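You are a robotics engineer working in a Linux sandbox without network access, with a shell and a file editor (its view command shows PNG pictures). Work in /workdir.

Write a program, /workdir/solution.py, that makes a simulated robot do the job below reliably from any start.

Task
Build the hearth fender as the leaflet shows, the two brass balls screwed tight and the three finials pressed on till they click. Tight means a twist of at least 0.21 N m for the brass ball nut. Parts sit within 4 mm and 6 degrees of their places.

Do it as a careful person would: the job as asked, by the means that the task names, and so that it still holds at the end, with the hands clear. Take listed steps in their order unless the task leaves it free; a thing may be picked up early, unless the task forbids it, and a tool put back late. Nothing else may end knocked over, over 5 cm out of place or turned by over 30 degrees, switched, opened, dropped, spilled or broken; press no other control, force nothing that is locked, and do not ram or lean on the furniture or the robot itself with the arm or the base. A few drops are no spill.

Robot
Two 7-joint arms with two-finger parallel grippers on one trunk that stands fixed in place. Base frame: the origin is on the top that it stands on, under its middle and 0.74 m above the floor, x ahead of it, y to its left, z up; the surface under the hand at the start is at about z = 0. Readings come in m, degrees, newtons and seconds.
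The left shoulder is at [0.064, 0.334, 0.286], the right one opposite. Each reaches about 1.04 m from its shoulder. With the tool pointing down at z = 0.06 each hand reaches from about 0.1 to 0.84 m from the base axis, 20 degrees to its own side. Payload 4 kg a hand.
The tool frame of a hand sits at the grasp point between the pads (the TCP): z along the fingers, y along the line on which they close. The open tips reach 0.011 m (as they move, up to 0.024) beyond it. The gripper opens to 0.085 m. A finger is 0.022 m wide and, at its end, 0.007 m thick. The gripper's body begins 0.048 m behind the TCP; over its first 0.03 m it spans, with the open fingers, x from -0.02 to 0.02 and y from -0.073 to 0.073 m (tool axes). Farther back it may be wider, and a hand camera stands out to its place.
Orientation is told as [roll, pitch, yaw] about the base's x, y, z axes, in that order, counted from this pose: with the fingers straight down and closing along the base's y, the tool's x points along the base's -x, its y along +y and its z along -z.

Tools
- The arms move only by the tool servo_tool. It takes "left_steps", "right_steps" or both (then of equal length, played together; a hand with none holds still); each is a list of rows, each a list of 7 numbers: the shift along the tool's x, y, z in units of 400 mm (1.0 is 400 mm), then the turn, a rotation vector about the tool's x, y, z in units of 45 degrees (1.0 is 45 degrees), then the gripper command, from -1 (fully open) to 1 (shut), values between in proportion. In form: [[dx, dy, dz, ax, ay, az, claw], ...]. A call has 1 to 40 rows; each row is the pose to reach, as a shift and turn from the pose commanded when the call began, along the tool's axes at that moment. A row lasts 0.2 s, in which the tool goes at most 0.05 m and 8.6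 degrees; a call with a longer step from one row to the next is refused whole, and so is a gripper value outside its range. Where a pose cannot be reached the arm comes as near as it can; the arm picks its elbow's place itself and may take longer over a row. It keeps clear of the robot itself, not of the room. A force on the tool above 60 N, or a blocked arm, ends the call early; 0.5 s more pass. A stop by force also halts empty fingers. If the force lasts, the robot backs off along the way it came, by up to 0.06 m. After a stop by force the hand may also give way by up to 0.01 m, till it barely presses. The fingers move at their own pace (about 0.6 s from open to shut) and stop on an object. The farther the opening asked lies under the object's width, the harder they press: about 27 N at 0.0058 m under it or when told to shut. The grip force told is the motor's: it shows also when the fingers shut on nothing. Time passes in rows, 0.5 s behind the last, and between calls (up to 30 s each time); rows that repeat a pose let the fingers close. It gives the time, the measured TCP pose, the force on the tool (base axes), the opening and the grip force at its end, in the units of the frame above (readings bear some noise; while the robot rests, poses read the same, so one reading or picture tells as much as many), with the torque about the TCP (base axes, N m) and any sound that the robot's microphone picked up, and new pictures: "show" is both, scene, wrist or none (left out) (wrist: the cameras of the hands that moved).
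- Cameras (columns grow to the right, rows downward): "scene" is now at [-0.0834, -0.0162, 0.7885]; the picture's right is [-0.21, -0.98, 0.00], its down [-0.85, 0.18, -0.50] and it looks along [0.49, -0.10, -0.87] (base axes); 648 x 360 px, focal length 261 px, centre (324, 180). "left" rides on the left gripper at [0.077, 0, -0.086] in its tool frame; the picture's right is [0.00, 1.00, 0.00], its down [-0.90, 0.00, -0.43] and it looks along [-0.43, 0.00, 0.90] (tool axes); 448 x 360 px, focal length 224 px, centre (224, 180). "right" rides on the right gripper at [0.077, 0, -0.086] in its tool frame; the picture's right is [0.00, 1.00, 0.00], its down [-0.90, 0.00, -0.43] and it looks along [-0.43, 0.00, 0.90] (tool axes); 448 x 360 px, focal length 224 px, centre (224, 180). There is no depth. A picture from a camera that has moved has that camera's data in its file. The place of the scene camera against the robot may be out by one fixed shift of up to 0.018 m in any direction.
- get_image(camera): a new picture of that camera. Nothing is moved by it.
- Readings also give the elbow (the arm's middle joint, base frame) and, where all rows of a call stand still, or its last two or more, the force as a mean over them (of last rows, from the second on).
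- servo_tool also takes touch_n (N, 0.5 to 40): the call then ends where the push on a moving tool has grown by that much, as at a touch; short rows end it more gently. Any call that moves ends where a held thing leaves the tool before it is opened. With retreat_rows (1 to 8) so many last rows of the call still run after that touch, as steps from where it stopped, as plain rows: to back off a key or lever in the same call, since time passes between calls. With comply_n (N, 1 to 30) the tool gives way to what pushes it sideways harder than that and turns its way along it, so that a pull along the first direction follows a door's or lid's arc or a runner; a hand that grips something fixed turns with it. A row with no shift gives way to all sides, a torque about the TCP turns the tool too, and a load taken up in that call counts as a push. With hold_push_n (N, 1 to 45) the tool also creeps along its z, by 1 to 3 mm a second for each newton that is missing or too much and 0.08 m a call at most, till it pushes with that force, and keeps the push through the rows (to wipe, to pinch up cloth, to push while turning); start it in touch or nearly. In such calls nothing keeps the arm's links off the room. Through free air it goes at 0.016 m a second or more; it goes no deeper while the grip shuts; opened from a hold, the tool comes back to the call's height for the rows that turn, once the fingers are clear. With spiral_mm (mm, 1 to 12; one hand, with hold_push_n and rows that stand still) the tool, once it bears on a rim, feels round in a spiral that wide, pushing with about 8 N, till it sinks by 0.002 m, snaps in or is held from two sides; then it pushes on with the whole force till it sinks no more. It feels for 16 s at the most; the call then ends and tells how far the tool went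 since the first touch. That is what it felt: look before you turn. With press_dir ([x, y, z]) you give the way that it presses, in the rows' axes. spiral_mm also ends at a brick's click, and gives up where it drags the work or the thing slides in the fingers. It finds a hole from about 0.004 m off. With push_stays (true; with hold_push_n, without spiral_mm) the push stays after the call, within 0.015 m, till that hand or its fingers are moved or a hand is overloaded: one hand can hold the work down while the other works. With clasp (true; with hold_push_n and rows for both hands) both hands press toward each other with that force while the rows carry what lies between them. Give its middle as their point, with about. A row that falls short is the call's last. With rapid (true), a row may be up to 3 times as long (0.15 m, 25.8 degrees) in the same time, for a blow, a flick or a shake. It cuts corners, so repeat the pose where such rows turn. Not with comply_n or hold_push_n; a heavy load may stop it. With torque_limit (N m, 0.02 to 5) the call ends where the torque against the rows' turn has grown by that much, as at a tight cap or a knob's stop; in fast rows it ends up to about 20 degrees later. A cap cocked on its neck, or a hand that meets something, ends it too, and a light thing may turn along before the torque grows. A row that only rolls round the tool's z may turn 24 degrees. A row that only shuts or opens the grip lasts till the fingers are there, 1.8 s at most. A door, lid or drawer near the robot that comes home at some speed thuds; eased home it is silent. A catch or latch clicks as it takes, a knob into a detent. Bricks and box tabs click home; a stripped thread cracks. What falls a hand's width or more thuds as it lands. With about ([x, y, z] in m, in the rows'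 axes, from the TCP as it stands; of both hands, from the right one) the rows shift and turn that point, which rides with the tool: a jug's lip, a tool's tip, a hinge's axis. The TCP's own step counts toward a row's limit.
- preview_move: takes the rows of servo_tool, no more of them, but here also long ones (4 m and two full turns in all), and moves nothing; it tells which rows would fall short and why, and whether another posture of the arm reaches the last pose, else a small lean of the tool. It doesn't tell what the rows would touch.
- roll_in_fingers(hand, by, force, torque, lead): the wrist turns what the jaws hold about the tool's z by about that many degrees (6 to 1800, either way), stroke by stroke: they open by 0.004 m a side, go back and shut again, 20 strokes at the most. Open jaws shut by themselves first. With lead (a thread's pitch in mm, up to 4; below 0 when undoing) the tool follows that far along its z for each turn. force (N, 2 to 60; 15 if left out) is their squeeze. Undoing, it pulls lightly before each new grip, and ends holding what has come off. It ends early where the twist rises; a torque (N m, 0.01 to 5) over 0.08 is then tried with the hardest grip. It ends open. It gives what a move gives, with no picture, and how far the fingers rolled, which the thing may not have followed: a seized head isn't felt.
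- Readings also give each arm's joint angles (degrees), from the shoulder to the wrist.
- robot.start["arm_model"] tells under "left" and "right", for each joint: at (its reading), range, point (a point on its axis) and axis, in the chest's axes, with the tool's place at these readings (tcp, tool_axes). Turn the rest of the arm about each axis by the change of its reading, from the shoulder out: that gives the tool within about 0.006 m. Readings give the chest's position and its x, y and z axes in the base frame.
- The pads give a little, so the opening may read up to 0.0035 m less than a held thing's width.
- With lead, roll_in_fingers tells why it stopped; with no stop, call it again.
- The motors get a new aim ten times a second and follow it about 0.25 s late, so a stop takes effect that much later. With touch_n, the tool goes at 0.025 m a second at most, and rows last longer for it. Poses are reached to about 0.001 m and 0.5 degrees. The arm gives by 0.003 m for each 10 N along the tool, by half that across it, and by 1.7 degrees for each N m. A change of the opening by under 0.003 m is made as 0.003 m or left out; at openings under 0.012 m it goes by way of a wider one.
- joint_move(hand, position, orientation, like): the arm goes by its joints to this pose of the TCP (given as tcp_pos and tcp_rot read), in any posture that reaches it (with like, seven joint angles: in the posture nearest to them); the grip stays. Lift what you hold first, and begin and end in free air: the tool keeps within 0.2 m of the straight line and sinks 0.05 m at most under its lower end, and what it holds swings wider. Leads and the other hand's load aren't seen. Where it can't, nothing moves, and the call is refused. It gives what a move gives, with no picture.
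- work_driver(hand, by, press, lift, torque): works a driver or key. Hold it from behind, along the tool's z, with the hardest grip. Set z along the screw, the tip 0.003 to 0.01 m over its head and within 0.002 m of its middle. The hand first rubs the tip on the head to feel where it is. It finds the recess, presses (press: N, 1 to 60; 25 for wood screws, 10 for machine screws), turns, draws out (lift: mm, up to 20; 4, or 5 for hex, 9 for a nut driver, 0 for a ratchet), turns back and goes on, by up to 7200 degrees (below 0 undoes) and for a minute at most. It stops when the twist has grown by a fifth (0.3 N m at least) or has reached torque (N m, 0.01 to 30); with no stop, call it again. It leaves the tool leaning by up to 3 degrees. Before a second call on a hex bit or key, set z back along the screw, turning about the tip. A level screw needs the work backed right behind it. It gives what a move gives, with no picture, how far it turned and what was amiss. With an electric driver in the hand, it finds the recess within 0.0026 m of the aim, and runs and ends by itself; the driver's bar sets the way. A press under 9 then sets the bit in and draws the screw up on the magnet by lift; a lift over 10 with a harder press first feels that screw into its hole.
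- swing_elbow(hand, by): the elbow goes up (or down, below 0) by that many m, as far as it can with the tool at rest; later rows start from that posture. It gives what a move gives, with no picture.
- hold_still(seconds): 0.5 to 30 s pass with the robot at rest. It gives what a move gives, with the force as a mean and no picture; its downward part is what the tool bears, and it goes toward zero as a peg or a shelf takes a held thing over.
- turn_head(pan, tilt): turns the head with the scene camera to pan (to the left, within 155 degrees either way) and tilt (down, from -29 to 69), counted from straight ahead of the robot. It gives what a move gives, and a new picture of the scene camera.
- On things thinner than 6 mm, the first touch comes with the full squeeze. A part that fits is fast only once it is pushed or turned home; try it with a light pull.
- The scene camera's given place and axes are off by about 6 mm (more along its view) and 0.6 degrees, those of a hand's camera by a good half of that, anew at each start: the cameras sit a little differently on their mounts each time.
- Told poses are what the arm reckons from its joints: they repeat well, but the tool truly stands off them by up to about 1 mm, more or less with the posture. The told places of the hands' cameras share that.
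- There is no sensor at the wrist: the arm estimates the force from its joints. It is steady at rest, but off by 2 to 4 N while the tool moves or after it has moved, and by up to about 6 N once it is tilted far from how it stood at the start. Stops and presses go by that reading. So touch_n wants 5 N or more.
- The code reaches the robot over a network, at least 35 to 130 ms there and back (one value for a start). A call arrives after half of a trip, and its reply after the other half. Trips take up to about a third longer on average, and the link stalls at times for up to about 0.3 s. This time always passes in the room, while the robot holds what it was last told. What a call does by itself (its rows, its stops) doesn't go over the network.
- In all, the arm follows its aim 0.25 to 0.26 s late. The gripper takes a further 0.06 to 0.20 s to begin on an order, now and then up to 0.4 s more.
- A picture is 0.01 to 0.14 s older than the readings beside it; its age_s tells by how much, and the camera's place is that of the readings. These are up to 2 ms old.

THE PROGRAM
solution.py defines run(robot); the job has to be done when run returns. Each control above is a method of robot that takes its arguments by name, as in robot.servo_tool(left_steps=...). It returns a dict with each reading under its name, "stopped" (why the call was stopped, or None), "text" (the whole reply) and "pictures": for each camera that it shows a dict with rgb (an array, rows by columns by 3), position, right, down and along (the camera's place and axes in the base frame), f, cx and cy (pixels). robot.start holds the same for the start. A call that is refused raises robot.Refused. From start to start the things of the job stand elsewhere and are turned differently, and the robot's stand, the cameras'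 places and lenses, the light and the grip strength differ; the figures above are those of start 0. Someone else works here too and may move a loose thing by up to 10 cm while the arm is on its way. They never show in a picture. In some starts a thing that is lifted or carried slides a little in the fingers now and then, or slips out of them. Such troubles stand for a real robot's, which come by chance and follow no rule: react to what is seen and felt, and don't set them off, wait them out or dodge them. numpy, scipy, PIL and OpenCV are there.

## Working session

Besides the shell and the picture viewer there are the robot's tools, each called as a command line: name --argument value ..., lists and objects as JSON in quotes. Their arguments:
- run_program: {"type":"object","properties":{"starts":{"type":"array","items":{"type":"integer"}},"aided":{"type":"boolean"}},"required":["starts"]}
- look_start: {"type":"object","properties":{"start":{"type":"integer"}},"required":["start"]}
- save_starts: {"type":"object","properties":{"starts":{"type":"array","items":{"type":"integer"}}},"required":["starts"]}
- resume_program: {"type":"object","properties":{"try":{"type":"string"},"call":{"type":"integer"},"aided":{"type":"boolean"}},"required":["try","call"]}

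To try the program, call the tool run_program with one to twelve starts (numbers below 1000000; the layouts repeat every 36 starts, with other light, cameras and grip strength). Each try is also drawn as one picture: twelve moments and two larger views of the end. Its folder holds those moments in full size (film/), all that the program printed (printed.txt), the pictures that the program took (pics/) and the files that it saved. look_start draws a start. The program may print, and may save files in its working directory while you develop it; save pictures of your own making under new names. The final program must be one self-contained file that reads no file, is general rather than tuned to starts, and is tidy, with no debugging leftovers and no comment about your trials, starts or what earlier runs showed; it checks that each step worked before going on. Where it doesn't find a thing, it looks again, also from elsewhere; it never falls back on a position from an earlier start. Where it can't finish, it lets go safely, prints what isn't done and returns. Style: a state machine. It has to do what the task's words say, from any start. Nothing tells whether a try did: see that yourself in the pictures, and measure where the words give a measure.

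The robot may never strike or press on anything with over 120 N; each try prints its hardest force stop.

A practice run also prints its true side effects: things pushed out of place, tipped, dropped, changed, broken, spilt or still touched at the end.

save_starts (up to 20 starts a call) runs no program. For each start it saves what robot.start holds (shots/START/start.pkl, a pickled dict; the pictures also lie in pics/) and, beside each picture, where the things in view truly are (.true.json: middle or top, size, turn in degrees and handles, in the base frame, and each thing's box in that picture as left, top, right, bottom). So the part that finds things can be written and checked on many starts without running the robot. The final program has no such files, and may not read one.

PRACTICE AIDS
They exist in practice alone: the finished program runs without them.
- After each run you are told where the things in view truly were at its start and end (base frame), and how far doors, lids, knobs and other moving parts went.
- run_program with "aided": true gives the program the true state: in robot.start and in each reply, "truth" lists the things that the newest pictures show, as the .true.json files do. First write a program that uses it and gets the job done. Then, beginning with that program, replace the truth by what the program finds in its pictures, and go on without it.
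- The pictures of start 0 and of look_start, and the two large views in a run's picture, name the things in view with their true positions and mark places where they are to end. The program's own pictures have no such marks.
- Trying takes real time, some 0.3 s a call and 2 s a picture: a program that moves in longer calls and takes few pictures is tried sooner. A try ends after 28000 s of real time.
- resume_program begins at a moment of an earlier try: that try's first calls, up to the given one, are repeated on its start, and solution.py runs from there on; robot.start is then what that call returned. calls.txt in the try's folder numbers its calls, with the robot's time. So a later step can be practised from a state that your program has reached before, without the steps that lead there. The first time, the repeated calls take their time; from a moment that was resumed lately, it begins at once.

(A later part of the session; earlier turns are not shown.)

run_program --starts '[72,74,76,79,81,83,86,88,93,95,101,105]' --aided true

```text
start 72: the program ran to its end; ended at 305 s after 113 calls; force stops 0; side effects: none; picture: runs/017_start72/film.png
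truly, at the start (base frame, m): fender base middle [0.354, -0.172, 0.023], turned -91.0 degrees; collared post middle [0.272, 0.162, 0.106], turned -68.0 degrees; twisted bar middle [0.254, 0.207, 0.106], turned -68.0 degrees; knuckled bar middle [0.319, 0.31, 0.013], turned -32.0 degrees; twisted bar middle [0.308, 0.073, 0.106], turned -68.0 degrees; collared post middle [0.29, 0.118, 0.106], turned -68.0 degrees; channel rail middle [0.233, -0.183, 0.006], turned -84.0 degrees; brass rail middle [0.461, -0.224, 0.004], turned -90.0 degrees; forged ring middle [0.173, -0.366, 0.023], turned -121.0 degrees; forged ring middle [0.345, -0.652, 0.023], turned -22.0 degrees; forged ring middle [0.58, -0.498, 0.023], turned -2.0 degrees; forged ring middle [0.391, -0.513, 0.023], turned -112.0 degrees; bud finial middle [0.115, -0.156, 0.012], turned -26.0 degrees; bud finial middle [0.343, -0.474, 0.012], turned -44.0 degrees; brass ball nut middle [0.39, -0.551, 0.018], turned -96.0 degrees; ring block middle [0.27, -0.485, 0.008], turned -90.0 degrees
truly, at the end (base frame, m): fender base middle [0.354, -0.172, 0.023], turned -91.0 degrees; collared post middle [0.272, 0.162, 0.106], turned -68.0 degrees; twisted bar middle [0.254, 0.207, 0.106], turned -68.0 degrees; knuckled bar middle [0.319, 0.31, 0.013], turned -32.0 degrees; twisted bar middle [0.308, 0.073, 0.106], turned -68.0 degrees; collared post middle [0.29, 0.118, 0.106], turned -68.0 degrees; channel rail middle [0.233, -0.183, 0.006], turned -84.0 degrees; brass rail middle [0.461, -0.224, 0.004], turned -90.0 degrees; forged ring middle [0.173, -0.366, 0.023], turned -121.0 degrees; forged ring middle [0.345, -0.652, 0.023], turned -22.0 degrees; forged ring middle [0.58, -0.498, 0.023], turned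 -2.0 degrees; forged ring middle [0.391, -0.513, 0.023], turned -112.0 degrees; brass ball nut middle [0.194, -0.644, 0.018], turned 106.0 degrees; bud finial middle [0.115, -0.156, 0.012], turned -26.0 degrees; bud finial middle [0.343, -0.474, 0.012], turned -44.0 degrees; bud finial middle [0.192, -0.531, 0.012], turned -104.0 degrees
placed 0 setbacks 0 cpu 68 real 587 calls 113 mem 420

start 74: the program ran to its end; ended at 295 s after 121 calls; force stops 0; side effects: none; picture: runs/017_start74/film.png
truly, at the start (base frame, m): fender base middle [0.381, -0.323, 0.023], turned -90.0 degrees; collared post middle [0.382, 0.07, 0.106], turned -99.0 degrees; twisted bar middle [0.389, 0.118, 0.106], turned -99.0 degrees; knuckled bar middle [0.156, -0.042, 0.013], turned 179.0 degrees; twisted bar middle [0.367, -0.025, 0.106], turned -99.0 degrees; collared post middle [0.375, 0.023, 0.106], turned -99.0 degrees; channel rail middle [0.235, -0.285, 0.006], turned -90.0 degrees; brass rail middle [0.511, -0.197, 0.004], turned -89.0 degrees; forged ring middle [0.281, -0.3, 0.023], turned -82.0 degrees; forged ring middle [0.52, -0.572, 0.023], turned -149.0 degrees; forged ring middle [0.467, -0.632, 0.023], turned -147.0 degrees; forged ring middle [0.358, -0.663, 0.023], turned -111.0 degrees; brass ball nut middle [0.508, -0.5, 0.018], turned 154.0 degrees; bud finial middle [0.169, -0.289, 0.012], turned 77.0 degrees; bud finial middle [0.563, -0.665, 0.012], turned -135.0 degrees; bud finial middle [0.461, -0.759, 0.012], turned 45.0 degrees
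truly, at the end (base frame, m): fender base middle [0.381, -0.323, 0.023], turned -90.0 degrees; collared post middle [0.382, 0.07, 0.106], turned -99.0 degrees; twisted bar middle [0.389, 0.118, 0.106], turned -99.0 degrees; knuckled bar middle [0.156, -0.042, 0.013], turned 179.0 degrees; twisted bar middle [0.367, -0.025, 0.106], turned -99.0 degrees; collared post middle [0.375, 0.023, 0.106], turned -99.0 degrees; channel rail middle [0.235, -0.285, 0.006], turned -90.0 degrees; brass rail middle [0.511, -0.197, 0.004], turned -89.0 degrees; forged ring middle [0.281, -0.3, 0.023], turned -82.0 degrees; forged ring middle [0.52, -0.572, 0.023], turned -149.0 degrees; forged ring middle [0.467, -0.632, 0.023], turned -147.0 degrees; forged ring middle [0.358, -0.663, 0.023], turned -111.0 degrees; brass ball nut middle [0.508, -0.5, 0.018], turned 154.0 degrees; bud finial middle [0.169, -0.289, 0.012], turned 77.0 degrees; bud finial middle [0.563, -0.665, 0.012], turned -135.0 degrees; bud finial middle [0.461, -0.759, 0.012], turned 45.0 degrees
placed 0 setbacks 0 cpu 73 real 586 calls 121 mem 446

start 76: the program ran to its end; ended at 244 s after 99 calls; force stops 0; side effects: none; picture: runs/017_start76/film.png
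truly, at the start (base frame, m): fender base middle [0.361, -0.191, 0.023], turned -91.0 degrees; collared post middle [0.379, 0.147, 0.106], turned -90.0 degrees; twisted bar middle [0.379, 0.195, 0.106], turned -90.0 degrees; knuckled bar middle [0.132, 0.107, 0.013], turned 42.0 degrees; twisted bar middle [0.378, 0.051, 0.106], turned -90.0 degrees; collared post middle [0.378, 0.099, 0.106], turned -90.0 degrees; channel rail middle [0.164, -0.155, 0.006], turned 94.0 degrees; brass rail middle [0.506, -0.122, 0.004], turned -87.0 degrees; forged ring middle [0.199, -0.397, 0.023], turned 76.0 degrees; forged ring middle [0.226, -0.089, 0.023], turned 71.0 degrees; forged ring middle [0.545, -0.562, 0.023], turned -12.0 degrees; forged ring middle [0.573, -0.513, 0.023], turned -6.0 degrees; brass ball nut middle [0.479, -0.48, 0.018], turned 92.0 degrees; bud finial middle [0.375, -0.463, 0.012], turned -134.0 degrees; bud finial middle [0.333, -0.401, 0.012], turned 18.0 degrees; bud finial middle [0.253, -0.241, 0.012], turned 108.0 degrees
truly, at the end (base frame, m): fender base middle [0.361, -0.191, 0.023], turned -91.0 degrees; collared post middle [0.379, 0.147, 0.106], turned -90.0 degrees; twisted bar middle [0.379, 0.195, 0.106], turned -90.0 degrees; knuckled bar middle [0.132, 0.107, 0.013], turned 42.0 degrees; twisted bar middle [0.378, 0.051, 0.106], turned -90.0 degrees; collared post middle [0.378, 0.099, 0.106], turned -90.0 degrees; channel rail middle [0.164, -0.155, 0.006], turned 94.0 degrees; brass rail middle [0.506, -0.122, 0.004], turned -87.0 degrees; forged ring middle [0.199, -0.397, 0.023], turned 76.0 degrees; forged ring middle [0.226, -0.089, 0.023], turned 71.0 degrees; forged ring middle [0.545, -0.562, 0.023], turned -12.0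 degrees; forged ring middle [0.573, -0.513, 0.023], turned -6.0 degrees; brass ball nut middle [0.479, -0.48, 0.018], turned 92.0 degrees; bud finial middle [0.375, -0.463, 0.012], turned -134.0 degrees; bud finial middle [0.333, -0.401, 0.012], turned 18.0 degrees; bud finial middle [0.253, -0.241, 0.012], turned 108.0 degrees
placed 0 setbacks 0 cpu 67 real 505 calls 99 mem 415

start 79: the program ran to its end; ended at 295 s after 115 calls; force stops 0; side effects: none; picture: runs/017_start79/film.png
truly, at the start (base frame, m): fender base middle [0.36, 0.065, 0.023], turned -90.0 degrees; collared post middle [0.355, 0.42, 0.106], turned -97.0 degrees; twisted bar middle [0.361, 0.467, 0.106], turned -97.0 degrees; knuckled bar middle [0.468, 0.334, 0.013], turned 4.0 degrees; twisted bar middle [0.344, 0.324, 0.106], turned -97.0 degrees; collared post middle [0.349, 0.372, 0.106], turned -97.0 degrees; channel rail middle [0.236, 0.221, 0.006], turned -95.0 degrees; brass rail middle [0.463, 0.079, 0.004], turned -91.0 degrees; forged ring middle [0.158, -0.171, 0.023], turned 0.0 degrees; forged ring middle [0.513, -0.035, 0.023], turned -105.0 degrees; forged ring middle [0.126, 0.05, 0.023], turned 68.0 degrees; forged ring middle [0.436, -0.241, 0.023], turned 45.0 degrees; brass ball nut middle [0.088, -0.231, 0.018], turned -77.0 degrees; bud finial middle [0.434, -0.137, 0.012], turned -126.0 degrees; bud finial middle [0.364, -0.27, 0.012], turned 9.0 degrees; bud finial middle [0.232, -0.09, 0.012], turned 132.0 degrees
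truly, at the end (base frame, m): fender base middle [0.36, 0.065, 0.023], turned -90.0 degrees; collared post middle [0.355, 0.42, 0.106], turned -97.0 degrees; twisted bar middle [0.361, 0.467, 0.106], turned -97.0 degrees; knuckled bar middle [0.468, 0.334, 0.013], turned 4.0 degrees; twisted bar middle [0.344, 0.324, 0.106], turned -97.0 degrees; collared post middle [0.349, 0.372, 0.106], turned -97.0 degrees; channel rail middle [0.236, 0.221, 0.006], turned -95.0 degrees; brass rail middle [0.463, 0.079, 0.004], turned -91.0 degrees; forged ring middle [0.158, -0.171, 0.023], turned 0.0 degrees; forged ring middle [0.513, -0.035, 0.023], turned -105.0 degrees; forged ring middle [0.126, 0.05, 0.023], turned 68.0 degrees; forged ring middle [0.436, -0.241, 0.023], turned 45.0 degrees; brass ball nut middle [0.088, -0.231, 0.018], turned -77.0 degrees; bud finial middle [0.434, -0.137, 0.012], turned -126.0 degrees; bud finial middle [0.364, -0.27, 0.012], turned 9.0 degrees; bud finial middle [0.232, -0.09, 0.012], turned 132.0 degrees
placed 0 setbacks 0 cpu 68 real 560 calls 115 mem 409

start 81: the program ran to its end; ended at 296 s after 108 calls; force stops 0; side effects: none; picture: runs/017_start81/film.png
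truly, at the start (base frame, m): fender base middle [0.36, 0.165, 0.023], turned -90.0 degrees; collared post middle [0.46, 0.517, 0.106], turned -103.0 degrees; twisted bar middle [0.471, 0.564, 0.106], turned -103.0 degrees; knuckled bar middle [0.502, 0.193, 0.019], turned 17.0 degrees; twisted bar middle [0.438, 0.424, 0.106], turned -103.0 degrees; collared post middle [0.449, 0.47, 0.106], turned -103.0 degrees; channel rail middle [0.126, 0.105, 0.006], turned -71.0 degrees; brass rail middle [0.476, 0.145, 0.004], turned -97.0 degrees; forged ring middle [0.343, -0.061, 0.023], turned -140.0 degrees; forged ring middle [0.24, 0.093, 0.023], turned -48.0 degrees; forged ring middle [0.357, -0.172, 0.023], turned 107.0 degrees; forged ring middle [0.168, -0.156, 0.023], turned 55.0 degrees; brass ball nut middle [0.545, -0.115, 0.018], turned -130.0 degrees; bud finial middle [0.229, -0.324, 0.012], turned -159.0 degrees; bud finial middle [0.403, -0.078, 0.012], turned -118.0 degrees; bud finial middle [0.147, -0.077, 0.012], turned 110.0 degrees
truly, at the end (base frame, m): fender base middle [0.36, 0.165, 0.023], turned -90.0 degrees; collared post middle [0.46, 0.517, 0.106], turned -103.0 degrees; twisted bar middle [0.471, 0.564, 0.106], turned -103.0 degrees; knuckled bar middle [0.502, 0.193, 0.019], turned 17.0 degrees; twisted bar middle [0.438, 0.424, 0.106], turned -103.0 degrees; collared post middle [0.449, 0.47, 0.106], turned -103.0 degrees; channel rail middle [0.126, 0.105, 0.006], turned -71.0 degrees; brass rail middle [0.476, 0.145, 0.004], turned -97.0 degrees; forged ring middle [0.343, -0.061, 0.023], turned -140.0 degrees; forged ring middle [0.24, 0.093, 0.023], turned -48.0 degrees; forged ring middle [0.357, -0.172, 0.023], turned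 107.0 degrees; forged ring middle [0.168, -0.156, 0.023], turned 55.0 degrees; brass ball nut middle [0.545, -0.115, 0.018], turned -130.0 degrees; bud finial middle [0.229, -0.324, 0.012], turned -159.0 degrees; bud finial middle [0.403, -0.078, 0.012], turned -118.0 degrees; bud finial middle [0.147, -0.077, 0.012], turned 110.0 degrees
placed 0 setbacks 0 cpu 79 real 593 calls 108 mem 400

start 83: the program ran to its end; ended at 295 s after 107 calls; force stops 0; side effects: none; picture: runs/017_start83/film.png
truly, at the start (base frame, m): fender base middle [0.341, -0.227, 0.023], turned -93.0 degrees; collared post middle [0.335, 0.115, 0.106], turned -113.0 degrees; twisted bar middle [0.353, 0.159, 0.106], turned -113.0 degrees; knuckled bar middle [0.44, 0.044, 0.013], turned 177.0 degrees; twisted bar middle [0.297, 0.026, 0.106], turned -113.0 degrees; collared post middle [0.316, 0.071, 0.106], turned -113.0 degrees; channel rail middle [0.203, -0.288, 0.006], turned -86.0 degrees; brass rail middle [0.515, -0.155, 0.004], turned -90.0 degrees; forged ring middle [0.558, -0.521, 0.023], turned -7.0 degrees; forged ring middle [0.343, -0.588, 0.023], turned -70.0 degrees; brass ball nut middle [0.436, -0.429, 0.018], turned 71.0 degrees; bud finial middle [0.427, -0.604, 0.012], turned -11.0 degrees; bud finial middle [0.34, -0.733, 0.012], turned -150.0 degrees; ring block middle [0.27, -0.535, 0.008], turned -90.0 degrees; bar block middle [0.316, 0.071, 0.02], turned -113.0 degrees; fender leaflet middle [0.641, -0.235, 0.133], turned -90.0 degrees
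truly, at the end (base frame, m): fender base middle [0.341, -0.227, 0.023], turned -93.0 degrees; collared post middle [0.335, 0.115, 0.106], turned -113.0 degrees; twisted bar middle [0.353, 0.159, 0.106], turned -113.0 degrees; knuckled bar middle [0.44, 0.044, 0.013], turned 177.0 degrees; twisted bar middle [0.297, 0.026, 0.106], turned -113.0 degrees; collared post middle [0.316, 0.071, 0.106], turned -113.0 degrees; channel rail middle [0.203, -0.288, 0.006], turned -86.0 degrees; brass rail middle [0.515, -0.155, 0.004], turned -90.0 degrees; forged ring middle [0.192, -0.477, 0.023], turned 116.0 degrees; forged ring middle [0.558, -0.521, 0.023], turned -7.0 degrees; forged ring middle [0.343, -0.588, 0.023], turned -70.0 degrees; brass ball nut middle [0.436, -0.429, 0.018], turned 71.0 degrees; bud finial middle [0.427, -0.604, 0.012], turned -11.0 degrees; bud finial middle [0.175, -0.687, 0.012], turned -77.0 degrees; bud finial middle [0.34, -0.733, 0.012], turned -150.0 degrees; brass ball nut middle [0.173, -0.572, 0.018], turned 22.0 degrees
placed 0 setbacks 0 cpu 71 real 571 calls 107 mem 416

start 86: the program ran to its end; ended at 244 s after 98 calls; force stops 0; side effects: none; picture: runs/017_start86/film.png
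truly, at the start (base frame, m): fender base middle [0.5, -0.01, 0.023], turned -178.0 degrees; collared post middle [0.876, -0.05, 0.106], turned 170.0 degrees; twisted bar middle [0.923, -0.059, 0.106], turned 170.0 degrees; knuckled bar middle [0.754, 0.21, 0.013], turned -149.0 degrees; twisted bar middle [0.781, -0.033, 0.106], turned 170.0 degrees; collared post middle [0.829, -0.041, 0.106], turned 170.0 degrees; channel rail middle [0.497, 0.249, 0.006], turned 61.0 degrees; brass rail middle [0.329, -0.123, 0.004], turned 178.0 degrees; forged ring middle [0.181, -0.036, 0.023], turned 119.0 degrees; forged ring middle [0.275, 0.168, 0.023], turned 176.0 degrees; forged ring middle [0.214, -0.228, 0.023], turned -164.0 degrees; forged ring middle [0.05, 0.078, 0.023], turned -49.0 degrees; brass ball nut middle [0.621, -0.138, 0.018], turned -55.0 degrees; bud finial middle [0.246, 0.01, 0.012], turned -31.0 degrees; bud finial middle [0.22, 0.249, 0.012], turned 136.0 degrees; bud finial middle [0.106, -0.076, 0.012], turned 12.0 degrees
truly, at the end (base frame, m): fender base middle [0.5, -0.01, 0.023], turned -178.0 degrees; collared post middle [0.876, -0.05, 0.106], turned 170.0 degrees; twisted bar middle [0.923, -0.059, 0.106], turned 170.0 degrees; knuckled bar middle [0.754, 0.21, 0.013], turned -149.0 degrees; twisted bar middle [0.781, -0.033, 0.106], turned 170.0 degrees; collared post middle [0.829, -0.041, 0.106], turned 170.0 degrees; channel rail middle [0.497, 0.249, 0.006], turned 61.0 degrees; brass rail middle [0.329, -0.123, 0.004], turned 178.0 degrees; forged ring middle [0.181, -0.036, 0.023], turned 119.0 degrees; forged ring middle [0.275, 0.168, 0.023], turned 176.0 degrees; forged ring middle [0.214, -0.228, 0.023], turned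 -164.0 degrees; forged ring middle [0.05, 0.078, 0.023], turned -49.0 degrees; brass ball nut middle [0.621, -0.138, 0.018], turned -55.0 degrees; bud finial middle [0.246, 0.01, 0.012], turned -31.0 degrees; bud finial middle [0.22, 0.249, 0.012], turned 136.0 degrees; bud finial middle [0.106, -0.076, 0.012], turned 12.0 degrees
placed 0 setbacks 0 cpu 58 real 442 calls 98 mem 356

start 88: the program ran to its end; ended at 240 s after 96 calls; force stops 0; side effects: none; picture: runs/017_start88/film.png
truly, at the start (base frame, m): fender base middle [0.347, 0.056, 0.023], turned -86.0 degrees; collared post middle [0.337, 0.411, 0.106], turned -85.0 degrees; twisted bar middle [0.333, 0.459, 0.106], turned -85.0 degrees; knuckled bar middle [0.443, 0.396, 0.013], turned -2.0 degrees; twisted bar middle [0.345, 0.315, 0.106], turned -85.0 degrees; collared post middle [0.341, 0.363, 0.106], turned -85.0 degrees; channel rail middle [0.235, 0.065, 0.006], turned -90.0 degrees; brass rail middle [0.462, 0.093, 0.004], turned 93.0 degrees; forged ring middle [0.343, -0.224, 0.023], turned -53.0 degrees; forged ring middle [0.141, 0.003, 0.023], turned -55.0 degrees; forged ring middle [0.463, -0.092, 0.023], turned -102.0 degrees; forged ring middle [0.529, -0.307, 0.023], turned -50.0 degrees; brass ball nut middle [0.388, -0.152, 0.018], turned 5.0 degrees; bud finial middle [0.568, -0.165, 0.012], turned -119.0 degrees; bud finial middle [0.402, -0.212, 0.012], turned -136.0 degrees; bud finial middle [0.446, -0.392, 0.012], turned 176.0 degrees
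truly, at the end (base frame, m): fender base middle [0.347, 0.056, 0.023], turned -86.0 degrees; collared post middle [0.337, 0.411, 0.106], turned -85.0 degrees; twisted bar middle [0.333, 0.459, 0.106], turned -85.0 degrees; knuckled bar middle [0.443, 0.396, 0.013], turned -2.0 degrees; twisted bar middle [0.345, 0.315, 0.106], turned -85.0 degrees; collared post middle [0.341, 0.363, 0.106], turned -85.0 degrees; channel rail middle [0.235, 0.065, 0.006], turned -90.0 degrees; brass rail middle [0.462, 0.093, 0.004], turned 93.0 degrees; forged ring middle [0.343, -0.224, 0.023], turned -53.0 degrees; forged ring middle [0.141, 0.003, 0.023], turned -55.0 degrees; forged ring middle [0.463, -0.092, 0.023], turned -102.0 degrees; forged ring middle [0.529, -0.307, 0.023], turned -50.0 degrees; brass ball nut middle [0.388, -0.152, 0.018], turned 5.0 degrees; bud finial middle [0.568, -0.165, 0.012], turned -119.0 degrees; bud finial middle [0.402, -0.212, 0.012], turned -136.0 degrees; bud finial middle [0.446, -0.392, 0.012], turned 176.0 degrees
placed 0 setbacks 0 cpu 68 real 466 calls 96 mem 375

start 93: the program ran to its end; ended at 268 s after 102 calls; force stops 0; side effects: none; picture: runs/017_start93/film.png
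truly, at the start (base frame, m): fender base middle [0.329, 0.062, 0.023], turned -84.0 degrees; collared post middle [0.307, 0.416, 0.106], turned -63.0 degrees; twisted bar middle [0.285, 0.459, 0.106], turned -63.0 degrees; knuckled bar middle [0.501, 0.225, 0.019], turned 175.0 degrees; twisted bar middle [0.35, 0.33, 0.106], turned -63.0 degrees; collared post middle [0.328, 0.373, 0.106], turned -63.0 degrees; channel rail middle [0.124, 0.069, 0.006], turned -84.0 degrees; brass rail middle [0.479, 0.084, 0.004], turned -99.0 degrees; forged ring middle [0.134, -0.098, 0.023], turned 176.0 degrees; forged ring middle [0.173, -0.157, 0.023], turned 16.0 degrees; forged ring middle [0.496, -0.262, 0.023], turned 149.0 degrees; forged ring middle [0.199, 0.034, 0.023], turned 125.0 degrees; brass ball nut middle [0.35, -0.387, 0.018], turned 119.0 degrees; bud finial middle [0.401, -0.147, 0.012], turned -24.0 degrees; bud finial middle [0.49, -0.134, 0.012], turned 127.0 degrees; bud finial middle [0.283, -0.415, 0.012], turned -49.0 degrees
truly, at the end (base frame, m): fender base middle [0.329, 0.062, 0.023], turned -84.0 degrees; collared post middle [0.307, 0.416, 0.106], turned -63.0 degrees; twisted bar middle [0.285, 0.459, 0.106], turned -63.0 degrees; knuckled bar middle [0.501, 0.225, 0.019], turned 175.0 degrees; twisted bar middle [0.35, 0.33, 0.106], turned -63.0 degrees; collared post middle [0.328, 0.373, 0.106], turned -63.0 degrees; channel rail middle [0.124, 0.069, 0.006], turned -84.0 degrees; brass rail middle [0.479, 0.084, 0.004], turned -99.0 degrees; forged ring middle [0.134, -0.098, 0.023], turned 176.0 degrees; forged ring middle [0.173, -0.157, 0.023], turned 16.0 degrees; forged ring middle [0.496, -0.262, 0.023], turned 149.0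 degrees; forged ring middle [0.199, 0.034, 0.023], turned 125.0 degrees; brass ball nut middle [0.35, -0.387, 0.018], turned 119.0 degrees; bud finial middle [0.401, -0.147, 0.012], turned -24.0 degrees; bud finial middle [0.49, -0.134, 0.012], turned 127.0 degrees; bud finial middle [0.283, -0.415, 0.012], turned -49.0 degrees
placed 0 setbacks 0 cpu 71 real 553 calls 102 mem 385

start 95: the program ran to its end; ended at 258 s after 92 calls; force stops 0; side effects: none; picture: runs/017_start95/film.png
truly, at the start (base frame, m): fender base middle [0.529, -0.012, 0.023], turned 179.0 degrees; collared post middle [0.871, 0.012, 0.106], turned 165.0 degrees; twisted bar middle [0.917, -0.001, 0.106], turned 165.0 degrees; knuckled bar middle [0.39, 0.241, 0.015], turned -108.0 degrees; twisted bar middle [0.778, 0.037, 0.106], turned 165.0 degrees; collared post middle [0.825, 0.025, 0.106], turned 165.0 degrees; channel rail middle [0.56, 0.193, 0.006], turned -15.0 degrees; brass rail middle [0.541, -0.153, 0.004], turned 2.0 degrees; forged ring middle [0.562, -0.116, 0.023], turned 13.0 degrees; forged ring middle [0.258, 0.155, 0.023], turned 153.0 degrees; forged ring middle [0.455, -0.111, 0.023], turned -76.0 degrees; forged ring middle [0.399, 0.104, 0.023], turned -54.0 degrees; brass ball nut middle [0.267, -0.09, 0.018], turned 46.0 degrees; bud finial middle [0.341, -0.101, 0.012], turned 42.0 degrees; bud finial middle [0.326, 0.154, 0.012], turned 173.0 degrees; bud finial middle [0.059, 0.067, 0.012], turned -164.0 degrees
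truly, at the end (base frame, m): fender base middle [0.529, -0.012, 0.023], turned 179.0 degrees; collared post middle [0.871, 0.012, 0.106], turned 165.0 degrees; twisted bar middle [0.917, -0.001, 0.106], turned 165.0 degrees; knuckled bar middle [0.39, 0.241, 0.015], turned -108.0 degrees; twisted bar middle [0.778, 0.037, 0.106], turned 165.0 degrees; collared post middle [0.825, 0.025, 0.106], turned 165.0 degrees; channel rail middle [0.56, 0.193, 0.006], turned -15.0 degrees; brass rail middle [0.541, -0.153, 0.004], turned 2.0 degrees; forged ring middle [0.562, -0.116, 0.023], turned 13.0 degrees; forged ring middle [0.258, 0.155, 0.023], turned 153.0 degrees; forged ring middle [0.455, -0.111, 0.023], turned -76.0 degrees; forged ring middle [0.399, 0.104, 0.023], turned -54.0 degrees; brass ball nut middle [0.267, -0.09, 0.018], turned 46.0 degrees; bud finial middle [0.341, -0.101, 0.012], turned 42.0 degrees; bud finial middle [0.326, 0.154, 0.012], turned 173.0 degrees; bud finial middle [0.059, 0.067, 0.012], turned -164.0 degrees
placed 0 setbacks 0 cpu 72 real 516 calls 92 mem 356

start 101: the program ran to its end; ended at 287 s after 99 calls; force stops 0; side effects: none; picture: runs/017_start101/film.png
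truly, at the start (base frame, m): fender base middle [0.371, 0.081, 0.023], turned -94.0 degrees; collared post middle [0.389, 0.427, 0.106], turned -84.0 degrees; twisted bar middle [0.384, 0.474, 0.106], turned -84.0 degrees; knuckled bar middle [0.531, 0.132, 0.013], turned 28.0 degrees; twisted bar middle [0.399, 0.331, 0.106], turned -84.0 degrees; collared post middle [0.394, 0.379, 0.106], turned -84.0 degrees; channel rail middle [0.175, 0.037, 0.006], turned -87.0 degrees; brass rail middle [0.483, 0.142, 0.004], turned -89.0 degrees; forged ring middle [0.203, -0.307, 0.023], turned 77.0 degrees; forged ring middle [0.346, -0.225, 0.023], turned -112.0 degrees; forged ring middle [0.373, -0.34, 0.023], turned 117.0 degrees; forged ring middle [0.465, -0.227, 0.023], turned -83.0 degrees; brass ball nut middle [0.344, -0.155, 0.018], turned -8.0 degrees; bud finial middle [0.244, 0.035, 0.012], turned 24.0 degrees; bud finial middle [0.118, -0.255, 0.012], turned 11.0 degrees; bud finial middle [0.195, -0.145, 0.012], turned 76.0 degrees
truly, at the end (base frame, m): fender base middle [0.371, 0.081, 0.023], turned -94.0 degrees; collared post middle [0.389, 0.427, 0.106], turned -84.0 degrees; twisted bar middle [0.384, 0.474, 0.106], turned -84.0 degrees; knuckled bar middle [0.531, 0.132, 0.013], turned 28.0 degrees; twisted bar middle [0.399, 0.331, 0.106], turned -84.0 degrees; collared post middle [0.394, 0.379, 0.106], turned -84.0 degrees; channel rail middle [0.175, 0.037, 0.006], turned -87.0 degrees; brass rail middle [0.483, 0.142, 0.004], turned -89.0 degrees; forged ring middle [0.203, -0.307, 0.023], turned 77.0 degrees; forged ring middle [0.346, -0.225, 0.023], turned -112.0 degrees; forged ring middle [0.373, -0.34, 0.023], turned 117.0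 degrees; forged ring middle [0.465, -0.227, 0.023], turned -83.0 degrees; brass ball nut middle [0.344, -0.155, 0.018], turned -8.0 degrees; bud finial middle [0.244, 0.035, 0.012], turned 24.0 degrees; bud finial middle [0.118, -0.255, 0.012], turned 11.0 degrees; bud finial middle [0.195, -0.145, 0.012], turned 76.0 degrees
placed 0 setbacks 0 cpu 99 real 617 calls 99 mem 388

start 105: the program ran to its end; ended at 466 s after 191 calls; force stops 0; side effects: none; picture: runs/017_start105/film.png
truly, at the start (base frame, m): fender base middle [0.499, 0.005, 0.023], turned -169.0 degrees; collared post middle [0.847, 0.026, 0.106], turned 169.0 degrees; twisted bar middle [0.894, 0.017, 0.106], turned 169.0 degrees; knuckled bar middle [0.561, -0.161, 0.013], turned 106.0 degrees; twisted bar middle [0.753, 0.044, 0.106], turned 169.0 degrees; collared post middle [0.8, 0.035, 0.106], turned 169.0 degrees; channel rail middle [0.409, 0.295, 0.006], turned 9.0 degrees; brass rail middle [0.541, -0.126, 0.004], turned -176.0 degrees; forged ring middle [0.345, -0.133, 0.023], turned -128.0 degrees; forged ring middle [0.084, 0.146, 0.023], turned -141.0 degrees; forged ring middle [0.217, -0.218, 0.023], turned -163.0 degrees; forged ring middle [0.454, 0.16, 0.023], turned 38.0 degrees; brass ball nut middle [0.182, -0.033, 0.018], turned 43.0 degrees; bud finial middle [0.149, -0.093, 0.012], turned 27.0 degrees; bud finial middle [0.079, -0.093, 0.012], turned -133.0 degrees; bud finial middle [0.284, 0.176, 0.012], turned 152.0 degrees
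truly, at the end (base frame, m): fender base middle [0.499, 0.005, 0.023], turned -169.0 degrees; collared post middle [0.847, 0.026, 0.106], turned 169.0 degrees; twisted bar middle [0.894, 0.017, 0.106], turned 169.0 degrees; knuckled bar middle [0.561, -0.161, 0.013], turned 106.0 degrees; twisted bar middle [0.753, 0.044, 0.106], turned 169.0 degrees; collared post middle [0.8, 0.035, 0.106], turned 169.0 degrees; channel rail middle [0.409, 0.295, 0.006], turned 9.0 degrees; brass rail middle [0.541, -0.126, 0.004], turned -176.0 degrees; forged ring middle [0.345, -0.133, 0.023], turned -128.0 degrees; forged ring middle [0.084, 0.146, 0.023], turned -141.0 degrees; forged ring middle [0.217, -0.218, 0.023], turned -163.0 degrees; forged ring middle [0.454, 0.16, 0.023], turned 38.0 degrees; brass ball nut middle [0.182, -0.033, 0.018], turned 43.0 degrees; bud finial middle [0.149, -0.093, 0.012], turned 27.0 degrees; bud finial middle [0.079, -0.093, 0.012], turned -133.0 degrees; bud finial middle [0.284, 0.176, 0.012], turned 152.0 degrees
placed 0 setbacks 1 cpu 91 real 773 calls 191 mem 370
```

```bash
cd /workdir && rm -rf runs/017*/pics; cat src/a_geometry.py src/b1_shapes.py src/c1_pictures.py
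```

```text
"""Builds the hearth fender of the leaflet with two arms.

The program is a state machine (class Job). It finds the parts by fitting models of them to its
pictures, plans its grips and paths against these models, and checks each step by feel and sight.
All lengths are in metres, all poses are 4 x 4 matrices in the base frame.
"""
import contextlib
import functools
import heapq
import itertools
import warnings

import cv2
import numpy as np
from scipy import ndimage
from scipy.spatial import cKDTree
from scipy.spatial.transform import Rotation

warnings.filterwarnings("ignore", "Gimbal lock")

MM = 0.001
EX, EY, EZ = np.eye(3)


class Setback(Exception):
    """A step did not work as planned; the state machine looks again and repeats it."""


# ----------------------------------------------------------------------------- poses

def unit(v):
    v = np.asarray(v, float)
    return v / np.maximum(np.linalg.norm(v, axis=-1, keepdims=True), 1e-12)


def pose(rotation=np.eye(3), position=(0, 0, 0)):
    result = np.eye(4)
    result[:3, :3], result[:3, 3] = rotation, position
    return result


def shift(x=0.0, y=0.0, z=0.0):
    return pose(position=(x, y, z))


def turn(axis, degrees):
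    return pose(Rotation.from_rotvec(np.radians(degrees) * unit(axis)).as_matrix())


def inverse(t):
    return pose(t[:3, :3].T, -t[:3, :3].T @ t[:3, 3])


def carry(t, points):
    """Points moved by a pose, or by each of a stack of poses."""
    points = np.asarray(points, float)
    if t.ndim == 2:
        return points @ t[:3, :3].T + t[:3, 3]
    return points @ t[:, :3, :3].transpose(0, 2, 1) + t[:, None, :3, 3]


def aimed(z, x, position=(0, 0, 0)):
    """The pose with this z axis whose x axis is as near to x as can be."""
    z = unit(z)
    y = unit(np.cross(z, x))
    return pose(np.column_stack([np.cross(y, z), y, z]), position)


def heading(degrees):
    return np.array([np.cos(np.radians(degrees)), np.sin(np.radians(degrees)), 0.0])


def angle(u, v):
    return np.degrees(np.arccos(np.clip(np.sum(unit(u) * unit(v), axis=-1), -1, 1)))


def rotvec(rotation):
    return Rotation.from_matrix(rotation).as_rotvec()


def apart(a, b):
    """Distance and angle (degrees) between two poses."""
    return (np.linalg.norm(a[:3, 3] - b[:3, 3]),
            np.degrees(np.linalg.norm(rotvec(a[:3, :3].T @ b[:3, :3]))))


def between(a, b, share):
    spin = Rotation.from_rotvec(share * rotvec(a[:3, :3].T @ b[:3, :3])).as_matrix()
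    return pose(a[:3, :3] @ spin, a[:3, 3] + share * (b[:3, 3] - a[:3, 3]))


def line(a, b, step, swing=8.0):
    """Poses from a (left out) to b, no more than step and swing degrees apart."""
    distance, degrees = apart(a, b)
    count = max(1, int(np.ceil(max(distance / step, degrees / swing))))
    return [between(a, b, k / count) for k in range(1, count + 1)]
# ----------------------------------------------------------------------------- shapes

class Solid:
    """A convex solid along its z axis. A station is (z, half width[, half depth]) in mm."""

    def __init__(self, stations, at=np.eye(4), round_=False):
        rows = np.array([(s[0], s[1], s[-1]) for s in stations], float) * MM
        phases = np.arange(20) * np.pi / 10
        rim = (np.column_stack([np.cos(phases), np.sin(phases)]) if round_
               else np.array([(1, 1), (-1, 1), (-1, -1), (1, -1)]))
        self.faces = [carry(at, np.column_stack([rim * row[1:], np.full(len(rim), row[0])]))
                      for row in rows]
        self.vertices = np.vstack(self.faces)
        self.frame = at @ shift(z=(rows[0, 0] + rows[-1, 0]) / 2)
        self.half = np.array([rows[:, 1].max(), rows[:, 2].max(), abs(rows[-1, 0] - rows[0, 0]) / 2])
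        self.round, self.rows = round_, rows - (rows[[0, -1], 0].mean(), 0, 0)
        last = len(self.vertices) - 4
        self.creases = [] if round_ else [pair for k in range(4) for pair in (
            (k, (k + 1) % 4), (last + k, last + (k + 1) % 4), (last - 4 + k, last + k))]

    def distance(self, points):
        """About how far the points lie outside, below zero inside."""
        x, y, z = carry(inverse(self.frame), points).T
        wide, deep = (np.interp(z, self.rows[:, 0], self.rows[:, k]) for k in (1, 2))
        aside = np.hypot(x, y) - wide if self.round else np.maximum(np.abs(x) - wide, np.abs(y) - deep)
        return np.maximum(aside, np.abs(z) - self.half[2])

    def spheres(self):
        """Rows of (x, y, z, radius) that fill the solid, with its corners."""
        radius = self.half.min()
        spans = [np.linspace(radius - h, h - radius, int(np.ceil((h - radius) / max(radius, 5 * MM))) + 1)
                 for h in self.half]
        centres = np.array(list(itertools.product(*spans)))
        if self.round:
            centres = centres[np.hypot(centres[:, 0], centres[:, 1]) <= self.half[0] - radius + MM]
        corners = self.vertices[::5] if self.round else self.vertices
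        return np.vstack([np.column_stack([carry(self.frame, centres), np.full(len(centres), radius)]),
                          np.column_stack([corners, np.zeros(len(corners))])])


def box(x, y, z):
    """A box between these (low, high) bounds in mm."""
    half = (x[1] - x[0]) / 2, (y[1] - y[0]) / 2
    return Solid([(z[0], *half), (z[1], *half)], shift(np.mean(x) * MM, np.mean(y) * MM))


def lathe(stations, at=np.eye(4)):
    return Solid(stations, at, round_=True)


def strut(start, end, half, depth=None):
    """A rod between two points in mm: round, or a box that is depth deep to each side along x."""
    start, end = np.array(start, float), np.array(end, float)
    way = end - start
    at = aimed(way, EX if abs(unit(way)[0]) < 0.9 else EY, start * MM)
    size = (half,) if depth is None else (depth, half)
    return Solid([(0, *size), (np.linalg.norm(way), *size)], at, round_=depth is None)


class Shape:
    """Solids of one colour, with holes that go through and pits that do not."""

    def __init__(self, name, tone, solids, holes=(), pits=()):
        self.name, self.tone = name, tone
        self.solids, self.holes, self.pits = list(solids), list(holes), list(pits)
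        self.vertices = np.vstack([s.vertices for s in self.solids])
        self.middle = (self.vertices.min(0) + self.vertices.max(0)) / 2
        self.spheres = np.vstack([s.spheres() for s in self.solids])

    def distance(self, points):
        outside = np.min([s.distance(points) for s in self.solids], 0)
        for hole in self.holes:
            outside = np.maximum(outside, -hole.distance(points * (1, 1, 0) + hole.frame[2, 3] * EZ).clip(None, 3 * MM))
        return outside


PLACES = (-120, -60, 0, 60, 120)        # mm along the base, where the bars stand
RACK_PLACES = (-96, -48, 0, 48, 96)
BASE_TOP, SOCKET_FLOOR, RACK_TOP, RACK_FLOOR = 46 * MM, 16 * MM, 40 * MM, 8 * MM
COLLAR, SHOULDER, BAR_LENGTH = 118 * MM, 174 * MM, 197 * MM      # above a bar's foot
RAIL_THICKNESS, RING_RADIUS, BALL_MIDDLE, BUD_BELLY = 8 * MM, 23.3 * MM, 20 * MM, 18 * MM


def squares(places, low, high, half):
    return [box((x - half, x + half), (-half, half), (low, high)) for x in places]


def make_base():
    solids = [box((-145, 145), (-16, 16), (12, 46))]
    for x in (-90, 90):
        solids.append(box((x - 10, x + 10), (-59, 59), (0, 10)))
        solids += [strut((x - 10, y, 10), (x + 10, y, 10), 10) for y in (-59, 59)]
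    return Shape("fender base", "iron", solids, pits=squares(PLACES, 16, 44.2, 6.5))


SHANK = Solid([(0, 5), (1, 6), (173, 6)])
PIN = lathe([(173, 4), (191.5, 4), (197, 2)])
BASE = make_base()
POST = Shape("collared post", "iron", [SHANK, Solid([(106, 11), (118, 11)]),
                                       lathe([(173, 4), (194.5, 4), (196, 2.8)])])
TWISTED = Shape("twisted bar", "iron", [SHANK, lathe([(42, 7.3), (104, 7.3)]), PIN])
KNUCKLED = Shape("knuckled bar", "iron", [
    SHANK, PIN, lathe([(64, 9), (71, 14.7), (79, 14.7), (86, 9)]),
    lathe([(57, 7), (59, 10.3), (62, 10.3)]), lathe([(88, 10.3), (91, 10.3), (93, 7)])])
CHANNEL = Shape("channel rail", "iron",
                [box((-140, 140), (-13, 13), (0, 8)), box((-140, 140), (9, 13), (8, 12)),
                 box((-140, 140), (-13, -9), (8, 12))], holes=squares(PLACES, 0, 8, 7.2))
BRASS = Shape("brass rail", "brass", [box((-140, 140), (-12, 12), (0, 8))],
              holes=[lathe([(0, 4.6), (8, 4.6)], shift(x * MM)) for x in PLACES])
RING = Shape("forged ring", "iron", [lathe([(-6, 23.3), (6, 23.3)])],
             holes=[lathe([(-6, 19.3), (6, 19.3)])])
NUT = Shape("brass ball nut", "brass", [
    lathe([(0, 8.5), (7, 8.5)]),
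    lathe([(6, 8.5), (12, 13.3), (17, 15.3), (23, 15.3), (29, 12.5), (33, 8), (35, 3)])])
FINIAL = Shape("bud finial", "iron", [
    lathe([(0, 9), (7, 9)]), lathe([(6, 8.8), (12, 11.4), (17, 12), (24, 10.6)]),
    lathe([(24, 10.6), (32, 7.3), (42, 1.8)])])
RACK = Shape("bar block", "wood", [box((-120, 120), (-40, 40), (0, 40))])
RING_BLOCK = Shape("ring block", "wood", [box((-112, 112), (-25, 25), (0, 16))])
LEAFLET = Shape("leaflet", "iron", [strut((0, 1, 1), (0, 152, 264), 1, 210), box((-210, 210), (0, 193), (0, 1))])
BARS, RAILS, ROUND = (POST, TWISTED, KNUCKLED), (CHANNEL, BRASS), (RING, NUT, FINIAL)
FIXTURES = {BASE: 1, LEAFLET: 2, RACK: 1, RING_BLOCK: 1}
PARTS = {CHANNEL: 1, BRASS: 1, KNUCKLED: 1, POST: 2, TWISTED: 2, NUT: 2, RING: 4, FINIAL: 3}

FULL_GAP = 0.0853
MAST = Shape("mast", None, [lathe([(0, 48), (50, 48)]), box((-90, 60), (-30, 30), (50, 115)),
                            strut((-15, 0, 110), (-160, 0, 700), 19)])
HEAD = Shape("head", None, [box((-250, -50), (-100, 100), (700, 860))])


def tip_reach(gap):
    """How far the finger tips reach beyond the TCP."""
    return (np.sqrt(57.15 ** 2 - (gap / MM / 2 - 5.9) ** 2) - 32.95) * MM


@functools.cache
def hand_shape(gap_mm):
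    """The gripper with its camera and the wrist, in the tool frame."""
    half, tip = gap_mm / 2, tip_reach(gap_mm * MM) / MM
    solids = [box((-20, 20), (-18, 18), (-62, -48)), box((-20, 20), (-41, 41), (-100, -62)),
              lathe([(-275, 40), (-100, 39)]), box((-56, -30), (-20, 20), (-122, -82)),
              box((60, 101), (-22, 22), (-115, -82)), box((35, 92), (-48, 48), (-182, -128))]
    for side in (1, -1):
        knuckle = (0, side * (half + 26), tip - 46)
        crank = (0, side * 62, -88 + 0.28 * (85 - gap_mm))
        solids += [box((-11, 11), sorted((side * half, side * (half + 7))), (tip - 38, tip)),
                   box((-8, 8), sorted((side * (half + 7), side * (half + 12))), (tip - 38, tip - 8)),
                   strut((0, side * (half + 3), tip - 44), (0, side * (half + 31), tip - 46), 7, 13.5),
                   strut((0, side * 12.7, -77), (0, side * (half + 7), tip - 42), 6, 19.5),
                   strut(knuckle, crank, 7, 13.5)]
    return Shape("hand", None, solids)


class Thing:
    """A shape at a pose."""

    def __init__(self, shape, at):
        self.shape, self.pose, self.score = shape, at, 1.0

    @property
    def middle(self):
        return carry(self.pose, self.shape.middle)

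    @property
    def top(self):
        return carry(self.pose, self.shape.vertices)[:, 2].max()


class Obstacles:
    """The solids of some things as boxes and cylinders, for distances and lines of sight."""

    def __init__(self, things):
        placed = [(t.pose @ s.frame, s) for t in things for s in t.shape.solids]
        frames = np.array([f for f, _ in placed]).reshape(-1, 4, 4)
        self.rotation, self.centre = frames[:, :3, :3], frames[:, :3, 3]
        self.half = np.array([s.half for _, s in placed]).reshape(-1, 3)
        self.round = np.array([s.round for _, s in placed], bool)

    def distance(self, points, which):
        """Signed distance of each stack of points from the solid with the same index in which."""
        local = np.abs((points - self.centre[which, None]) @ self.rotation[which])
        round_ = self.round[which]
        local[round_, :, 0] = np.hypot(local[round_, :, 0], local[round_, :, 1])
        excess = local - self.half[which, None]
        excess[round_, :, 1] = -1
        return np.sqrt((np.maximum(excess, 0) ** 2).sum(-1)) + np.minimum(excess.max(-1), 0)

    def clearance(self, centres, radii, most=0.04):
        """For each stack of spheres the free room around it, up to most."""
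        free = np.full(len(centres), most)
        if not len(self.half):
            return free
        low, high = centres.min(1), centres.max(1)
        span = np.einsum("kij,kj->ki", np.abs(self.rotation), self.half) + most + radii.max()
        near = ((self.centre + span > low[:, None]) & (self.centre - span < high[:, None])).all(-1)
        stack, which = np.nonzero(near)
        for k in range(0, len(stack), 400):
            part = slice(k, k + 400)
            np.minimum.at(free, stack[part], (self.distance(centres[stack[part]], which[part]) - radii).min(1))
        return free

    def hides(self, eye, points, grow=0.0):
        """For each solid, which points lie behind it, seen from the eye."""
        hidden = np.zeros((len(self.half), len(points)), bool)
        if not hidden.size:
            return hidden
        view, to_solids = unit(unit(points - eye).mean(0)), self.centre - eye
        size = np.linalg.norm(self.half + grow, axis=1) / np.linalg.norm(to_solids, axis=1)
        near = (size > 1) | (angle(to_solids, view) - np.degrees(np.arcsin(size.clip(0, 1)))
                             < angle(points - eye, view).max())
        half = (self.half * np.where(self.round[:, None], (0.87, 0.87, 1), 1) + grow)[near, None]
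        origin = -to_solids[near, None] @ self.rotation[near]
        rays = (points - eye) @ self.rotation[near] + 1e-12
        first, second = (-half - origin) / rays, (half - origin) / rays
        enter, leave = np.minimum(first, second).max(-1), np.maximum(first, second).min(-1)
        short = 1 - (grow + 1.5 * MM) / np.linalg.norm(points - eye, axis=1)
        hidden[near] = (enter < leave) & (enter > 0) & (enter < short)
        return hidden
# ----------------------------------------------------------------------------- pictures

def lookup(image, uv, outside=0.0):
    """Values of an image at (column, row) places of any shape."""
    flat = np.nan_to_num(uv.reshape(-1, 2)).astype(np.float32)
    padded = np.resize(flat, (-(-max(len(flat), 1) // 512), 512, 2))
    values = cv2.remap(image, padded, None, cv2.INTER_LINEAR, borderValue=(outside,) * 4)
    return values.reshape(-1, *image.shape[2:])[:len(flat)].reshape(uv.shape[:-1] + image.shape[2:])


def ramp(values, low, high):
    return np.clip((values - low) / (high - low), 0, 1)


def painted(like, polygon):
    mask = np.zeros_like(like)
    return mask if polygon is None else cv2.fillConvexPoly(mask, np.int32(np.round(polygon * 8)), 1, shift=3)


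def grown(mask, pixels):
    kernel = cv2.getStructuringElement(cv2.MORPH_ELLIPSE, (2 * abs(pixels) + 1,) * 2)
    return (cv2.dilate if pixels > 0 else cv2.erode)(mask, kernel)


class Camera:
    """What is learnt about one camera: how it sits off its told place, and the bench's colour in it."""

    def __init__(self):
        self.error = np.eye(4)
        self.samples = []

    def learn(self, picture):
        patch = np.stack(np.meshgrid(np.arange(0.08, 0.42, 0.008), np.arange(-0.3, 0.4, 0.008), 0), -1)
        uv = picture.project(patch.reshape(-1, 3))
        colours = lookup(cv2.blur(np.float32(picture.rgb), (3, 3)), uv[picture.shows(uv)])
        self.samples.append(np.log(colours + 1.0))

    def bench_colour(self):
        logs = np.vstack(self.samples)
        warmth = logs[:, 0] - logs[:, 2]
        counts, edges = np.histogram(warmth, np.arange(-0.4, 1.2, 0.01))
        usual = edges[ndimage.gaussian_filter1d(counts.astype(float), 3).argmax()]
        near = logs[np.abs(warmth - usual) < 0.1]
        return np.exp(np.median(near - near.mean(1, keepdims=True), 0)).astype(np.float32)


class Picture:
    """A picture with its camera's pose, and the robot's own parts masked out."""

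    def __init__(self, data, camera, robot_parts, bench=None):
        self.camera, self.rgb, self.focal = camera, np.array(data["rgb"], np.uint8), data["f"]
        self.centre = np.array([data["cx"], data["cy"]]) - 0.5
        axes = np.column_stack([data["right"], data["down"], data["along"]])
        self.told = pose(Rotation.from_matrix(axes).as_matrix(), data["position"])
        self.develop()
        self.clear = self.over_bench = np.ones(self.rgb.shape[:2], np.float32)
        self.clear = 1 - self.silhouette(robot_parts, 3)
        if bench is not None:
            self.over_bench = self.silhouette([bench.top])
        self.clear[[0, 1, -2, -1]] = self.clear[:, [0, 1, -2, -1]] = 0

    def develop(self):
        """Take up the camera's newest calibration."""
        self.pose = self.told @ self.camera.error
        self.eye = self.pose[:3, 3]

    def local(self, points):
        return (points - self.eye) @ self.pose[:3, :3]

    def project(self, points):
        local = self.local(points)
        return np.where(local[..., 2:] > 0.01, self.centre + self.focal * local[..., :2]
                        / np.maximum(local[..., 2:], 0.01), -1e3)

    def rays(self, uv):
        return np.concatenate([(uv - self.centre) / self.focal, np.ones_like(uv[..., :1])], -1) @ self.pose[:3, :3].T

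    def shows(self, uv):
        return lookup(self.clear, uv) > 0.99

    def polygon(self, points):
        """The convex outline of some points, cut off at the lens."""
        local = self.local(points)
        ahead, behind = local[local[:, 2] > 0.012], local[local[:, 2] <= 0.012]
        share = (ahead[:, None, 2:] - 0.012) / (ahead[:, None, 2:] - behind[:, 2:])
        local = np.vstack([ahead, (ahead[:, None] + share * (behind - ahead[:, None])).reshape(-1, 3)])
        return cv2.convexHull(np.float32(self.centre + self.focal * local[:, :2] / local[:, 2:])) if len(local) else None

    def silhouette(self, things, grow=0):
        """The pixels that the things cover, grown or shrunk by some pixels."""
        mask = np.zeros(self.clear.shape, np.uint8)
        for thing in things:
            own = np.zeros_like(mask)
            for solid in thing.shape.solids:
                own |= painted(own, self.polygon(carry(thing.pose, solid.vertices)))
            for hole in thing.shape.holes:
                near, far = (self.polygon(carry(thing.pose, rim)) for rim in hole.faces)
                own &= 1 - painted(own, near) * painted(own, far)
            mask |= own
        return np.float32(grown(mask, grow))

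    def colour(self):
        """Brightness, and the excess of red and of green over the bench's hue."""
        red, green, blue = (cv2.GaussianBlur(np.float32(self.rgb), (0, 0), 0.6)
                            / self.camera.bench_colour()).transpose(2, 0, 1)
        return np.dstack([(red + green + blue) / 3, red - blue, green - (red + blue) / 2])

    def usual(self, image, weight):
        """For each pixel the median of a three-channel image over a hand's width or two around it."""
        small, share = (cv2.resize(layer, None, fx=1 / 8, fy=1 / 8, interpolation=cv2.INTER_AREA)
                        for layer in (image * weight[..., None], np.dstack([weight] * 3)))
        filled = cv2.GaussianBlur(small, (0, 0), 3) / (cv2.GaussianBlur(share, (0, 0), 3) + 1e-6)
        small = np.where(share > 0.5, small / (share + 1e-6), filled) * (1, 200, 200) + (0, 128, 128)
        small = cv2.medianBlur(small.clip(1, 255).astype(np.uint8), 2 * int(0.013 * self.focal / self.eye[2]) + 3)
        return cv2.resize(np.float32((small + (0.5, -127.5, -127.5)) / (1, 200, 200)), weight.shape[::-1])

    def tones(self):
        """For each pixel, how much it looks like iron (or anything grey), brass, pale wood or the bare bench."""
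        light = self.colour[..., 0]
        warm, yellow = (self.colour[..., k] / (light + 5) for k in (1, 2))
        plain = ramp(warm, -0.2, -0.1) * ramp(-yellow, -0.12, -0.07) * self.clear * self.over_bench
        usual = self.usual(np.dstack([light, warm, yellow]), plain)
        pale, warm, yellow = np.log((light + 5) / (usual[..., 0] + 5)), warm - usual[..., 1], yellow - usual[..., 2]
        glare = ramp(cv2.blur(np.float32(self.rgb[..., 0]), (3, 3)), 235, 250)
        gold = ramp(yellow, 0.08, 0.13)
        iron = ramp(-warm - 0.12 * pale.clip(-1, 0) - 0.1 * glare, 0.11, 0.22) * ramp(-yellow, -0.06, -0.02)
        # A slim thing before pale wood takes on the wood's hue, but stays dark.
        reach = int(0.012 * self.focal / self.eye[2])
        ground = grown(grown(pale, reach), -reach)
        iron = np.maximum(iron, ramp(ground - pale, 0.4, 0.65) * ramp(ground, 0.1, 0.25) * (1 - gold))
        brass = np.maximum(gold, glare * ramp(pale, 0.25, 0.4) * ramp(np.float32(self.rgb[..., 1]), 235, 250))
        wood = ramp(warm.clip(0, None) / 0.25 + pale.clip(0, None) / 0.45, 0.55, 0.9) * (1 - iron) * (1 - gold)
        wood = np.maximum(wood, glare * ramp(pale, 0.15, 0.3))
        tones = {"iron": np.minimum(iron, 1 - glare / 2), "brass": brass, "wood": wood, "bench": (1 - iron) * (1 - brass) * (1 - wood)}
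        return {name: np.float32(image) for name, image in tones.items()}
```

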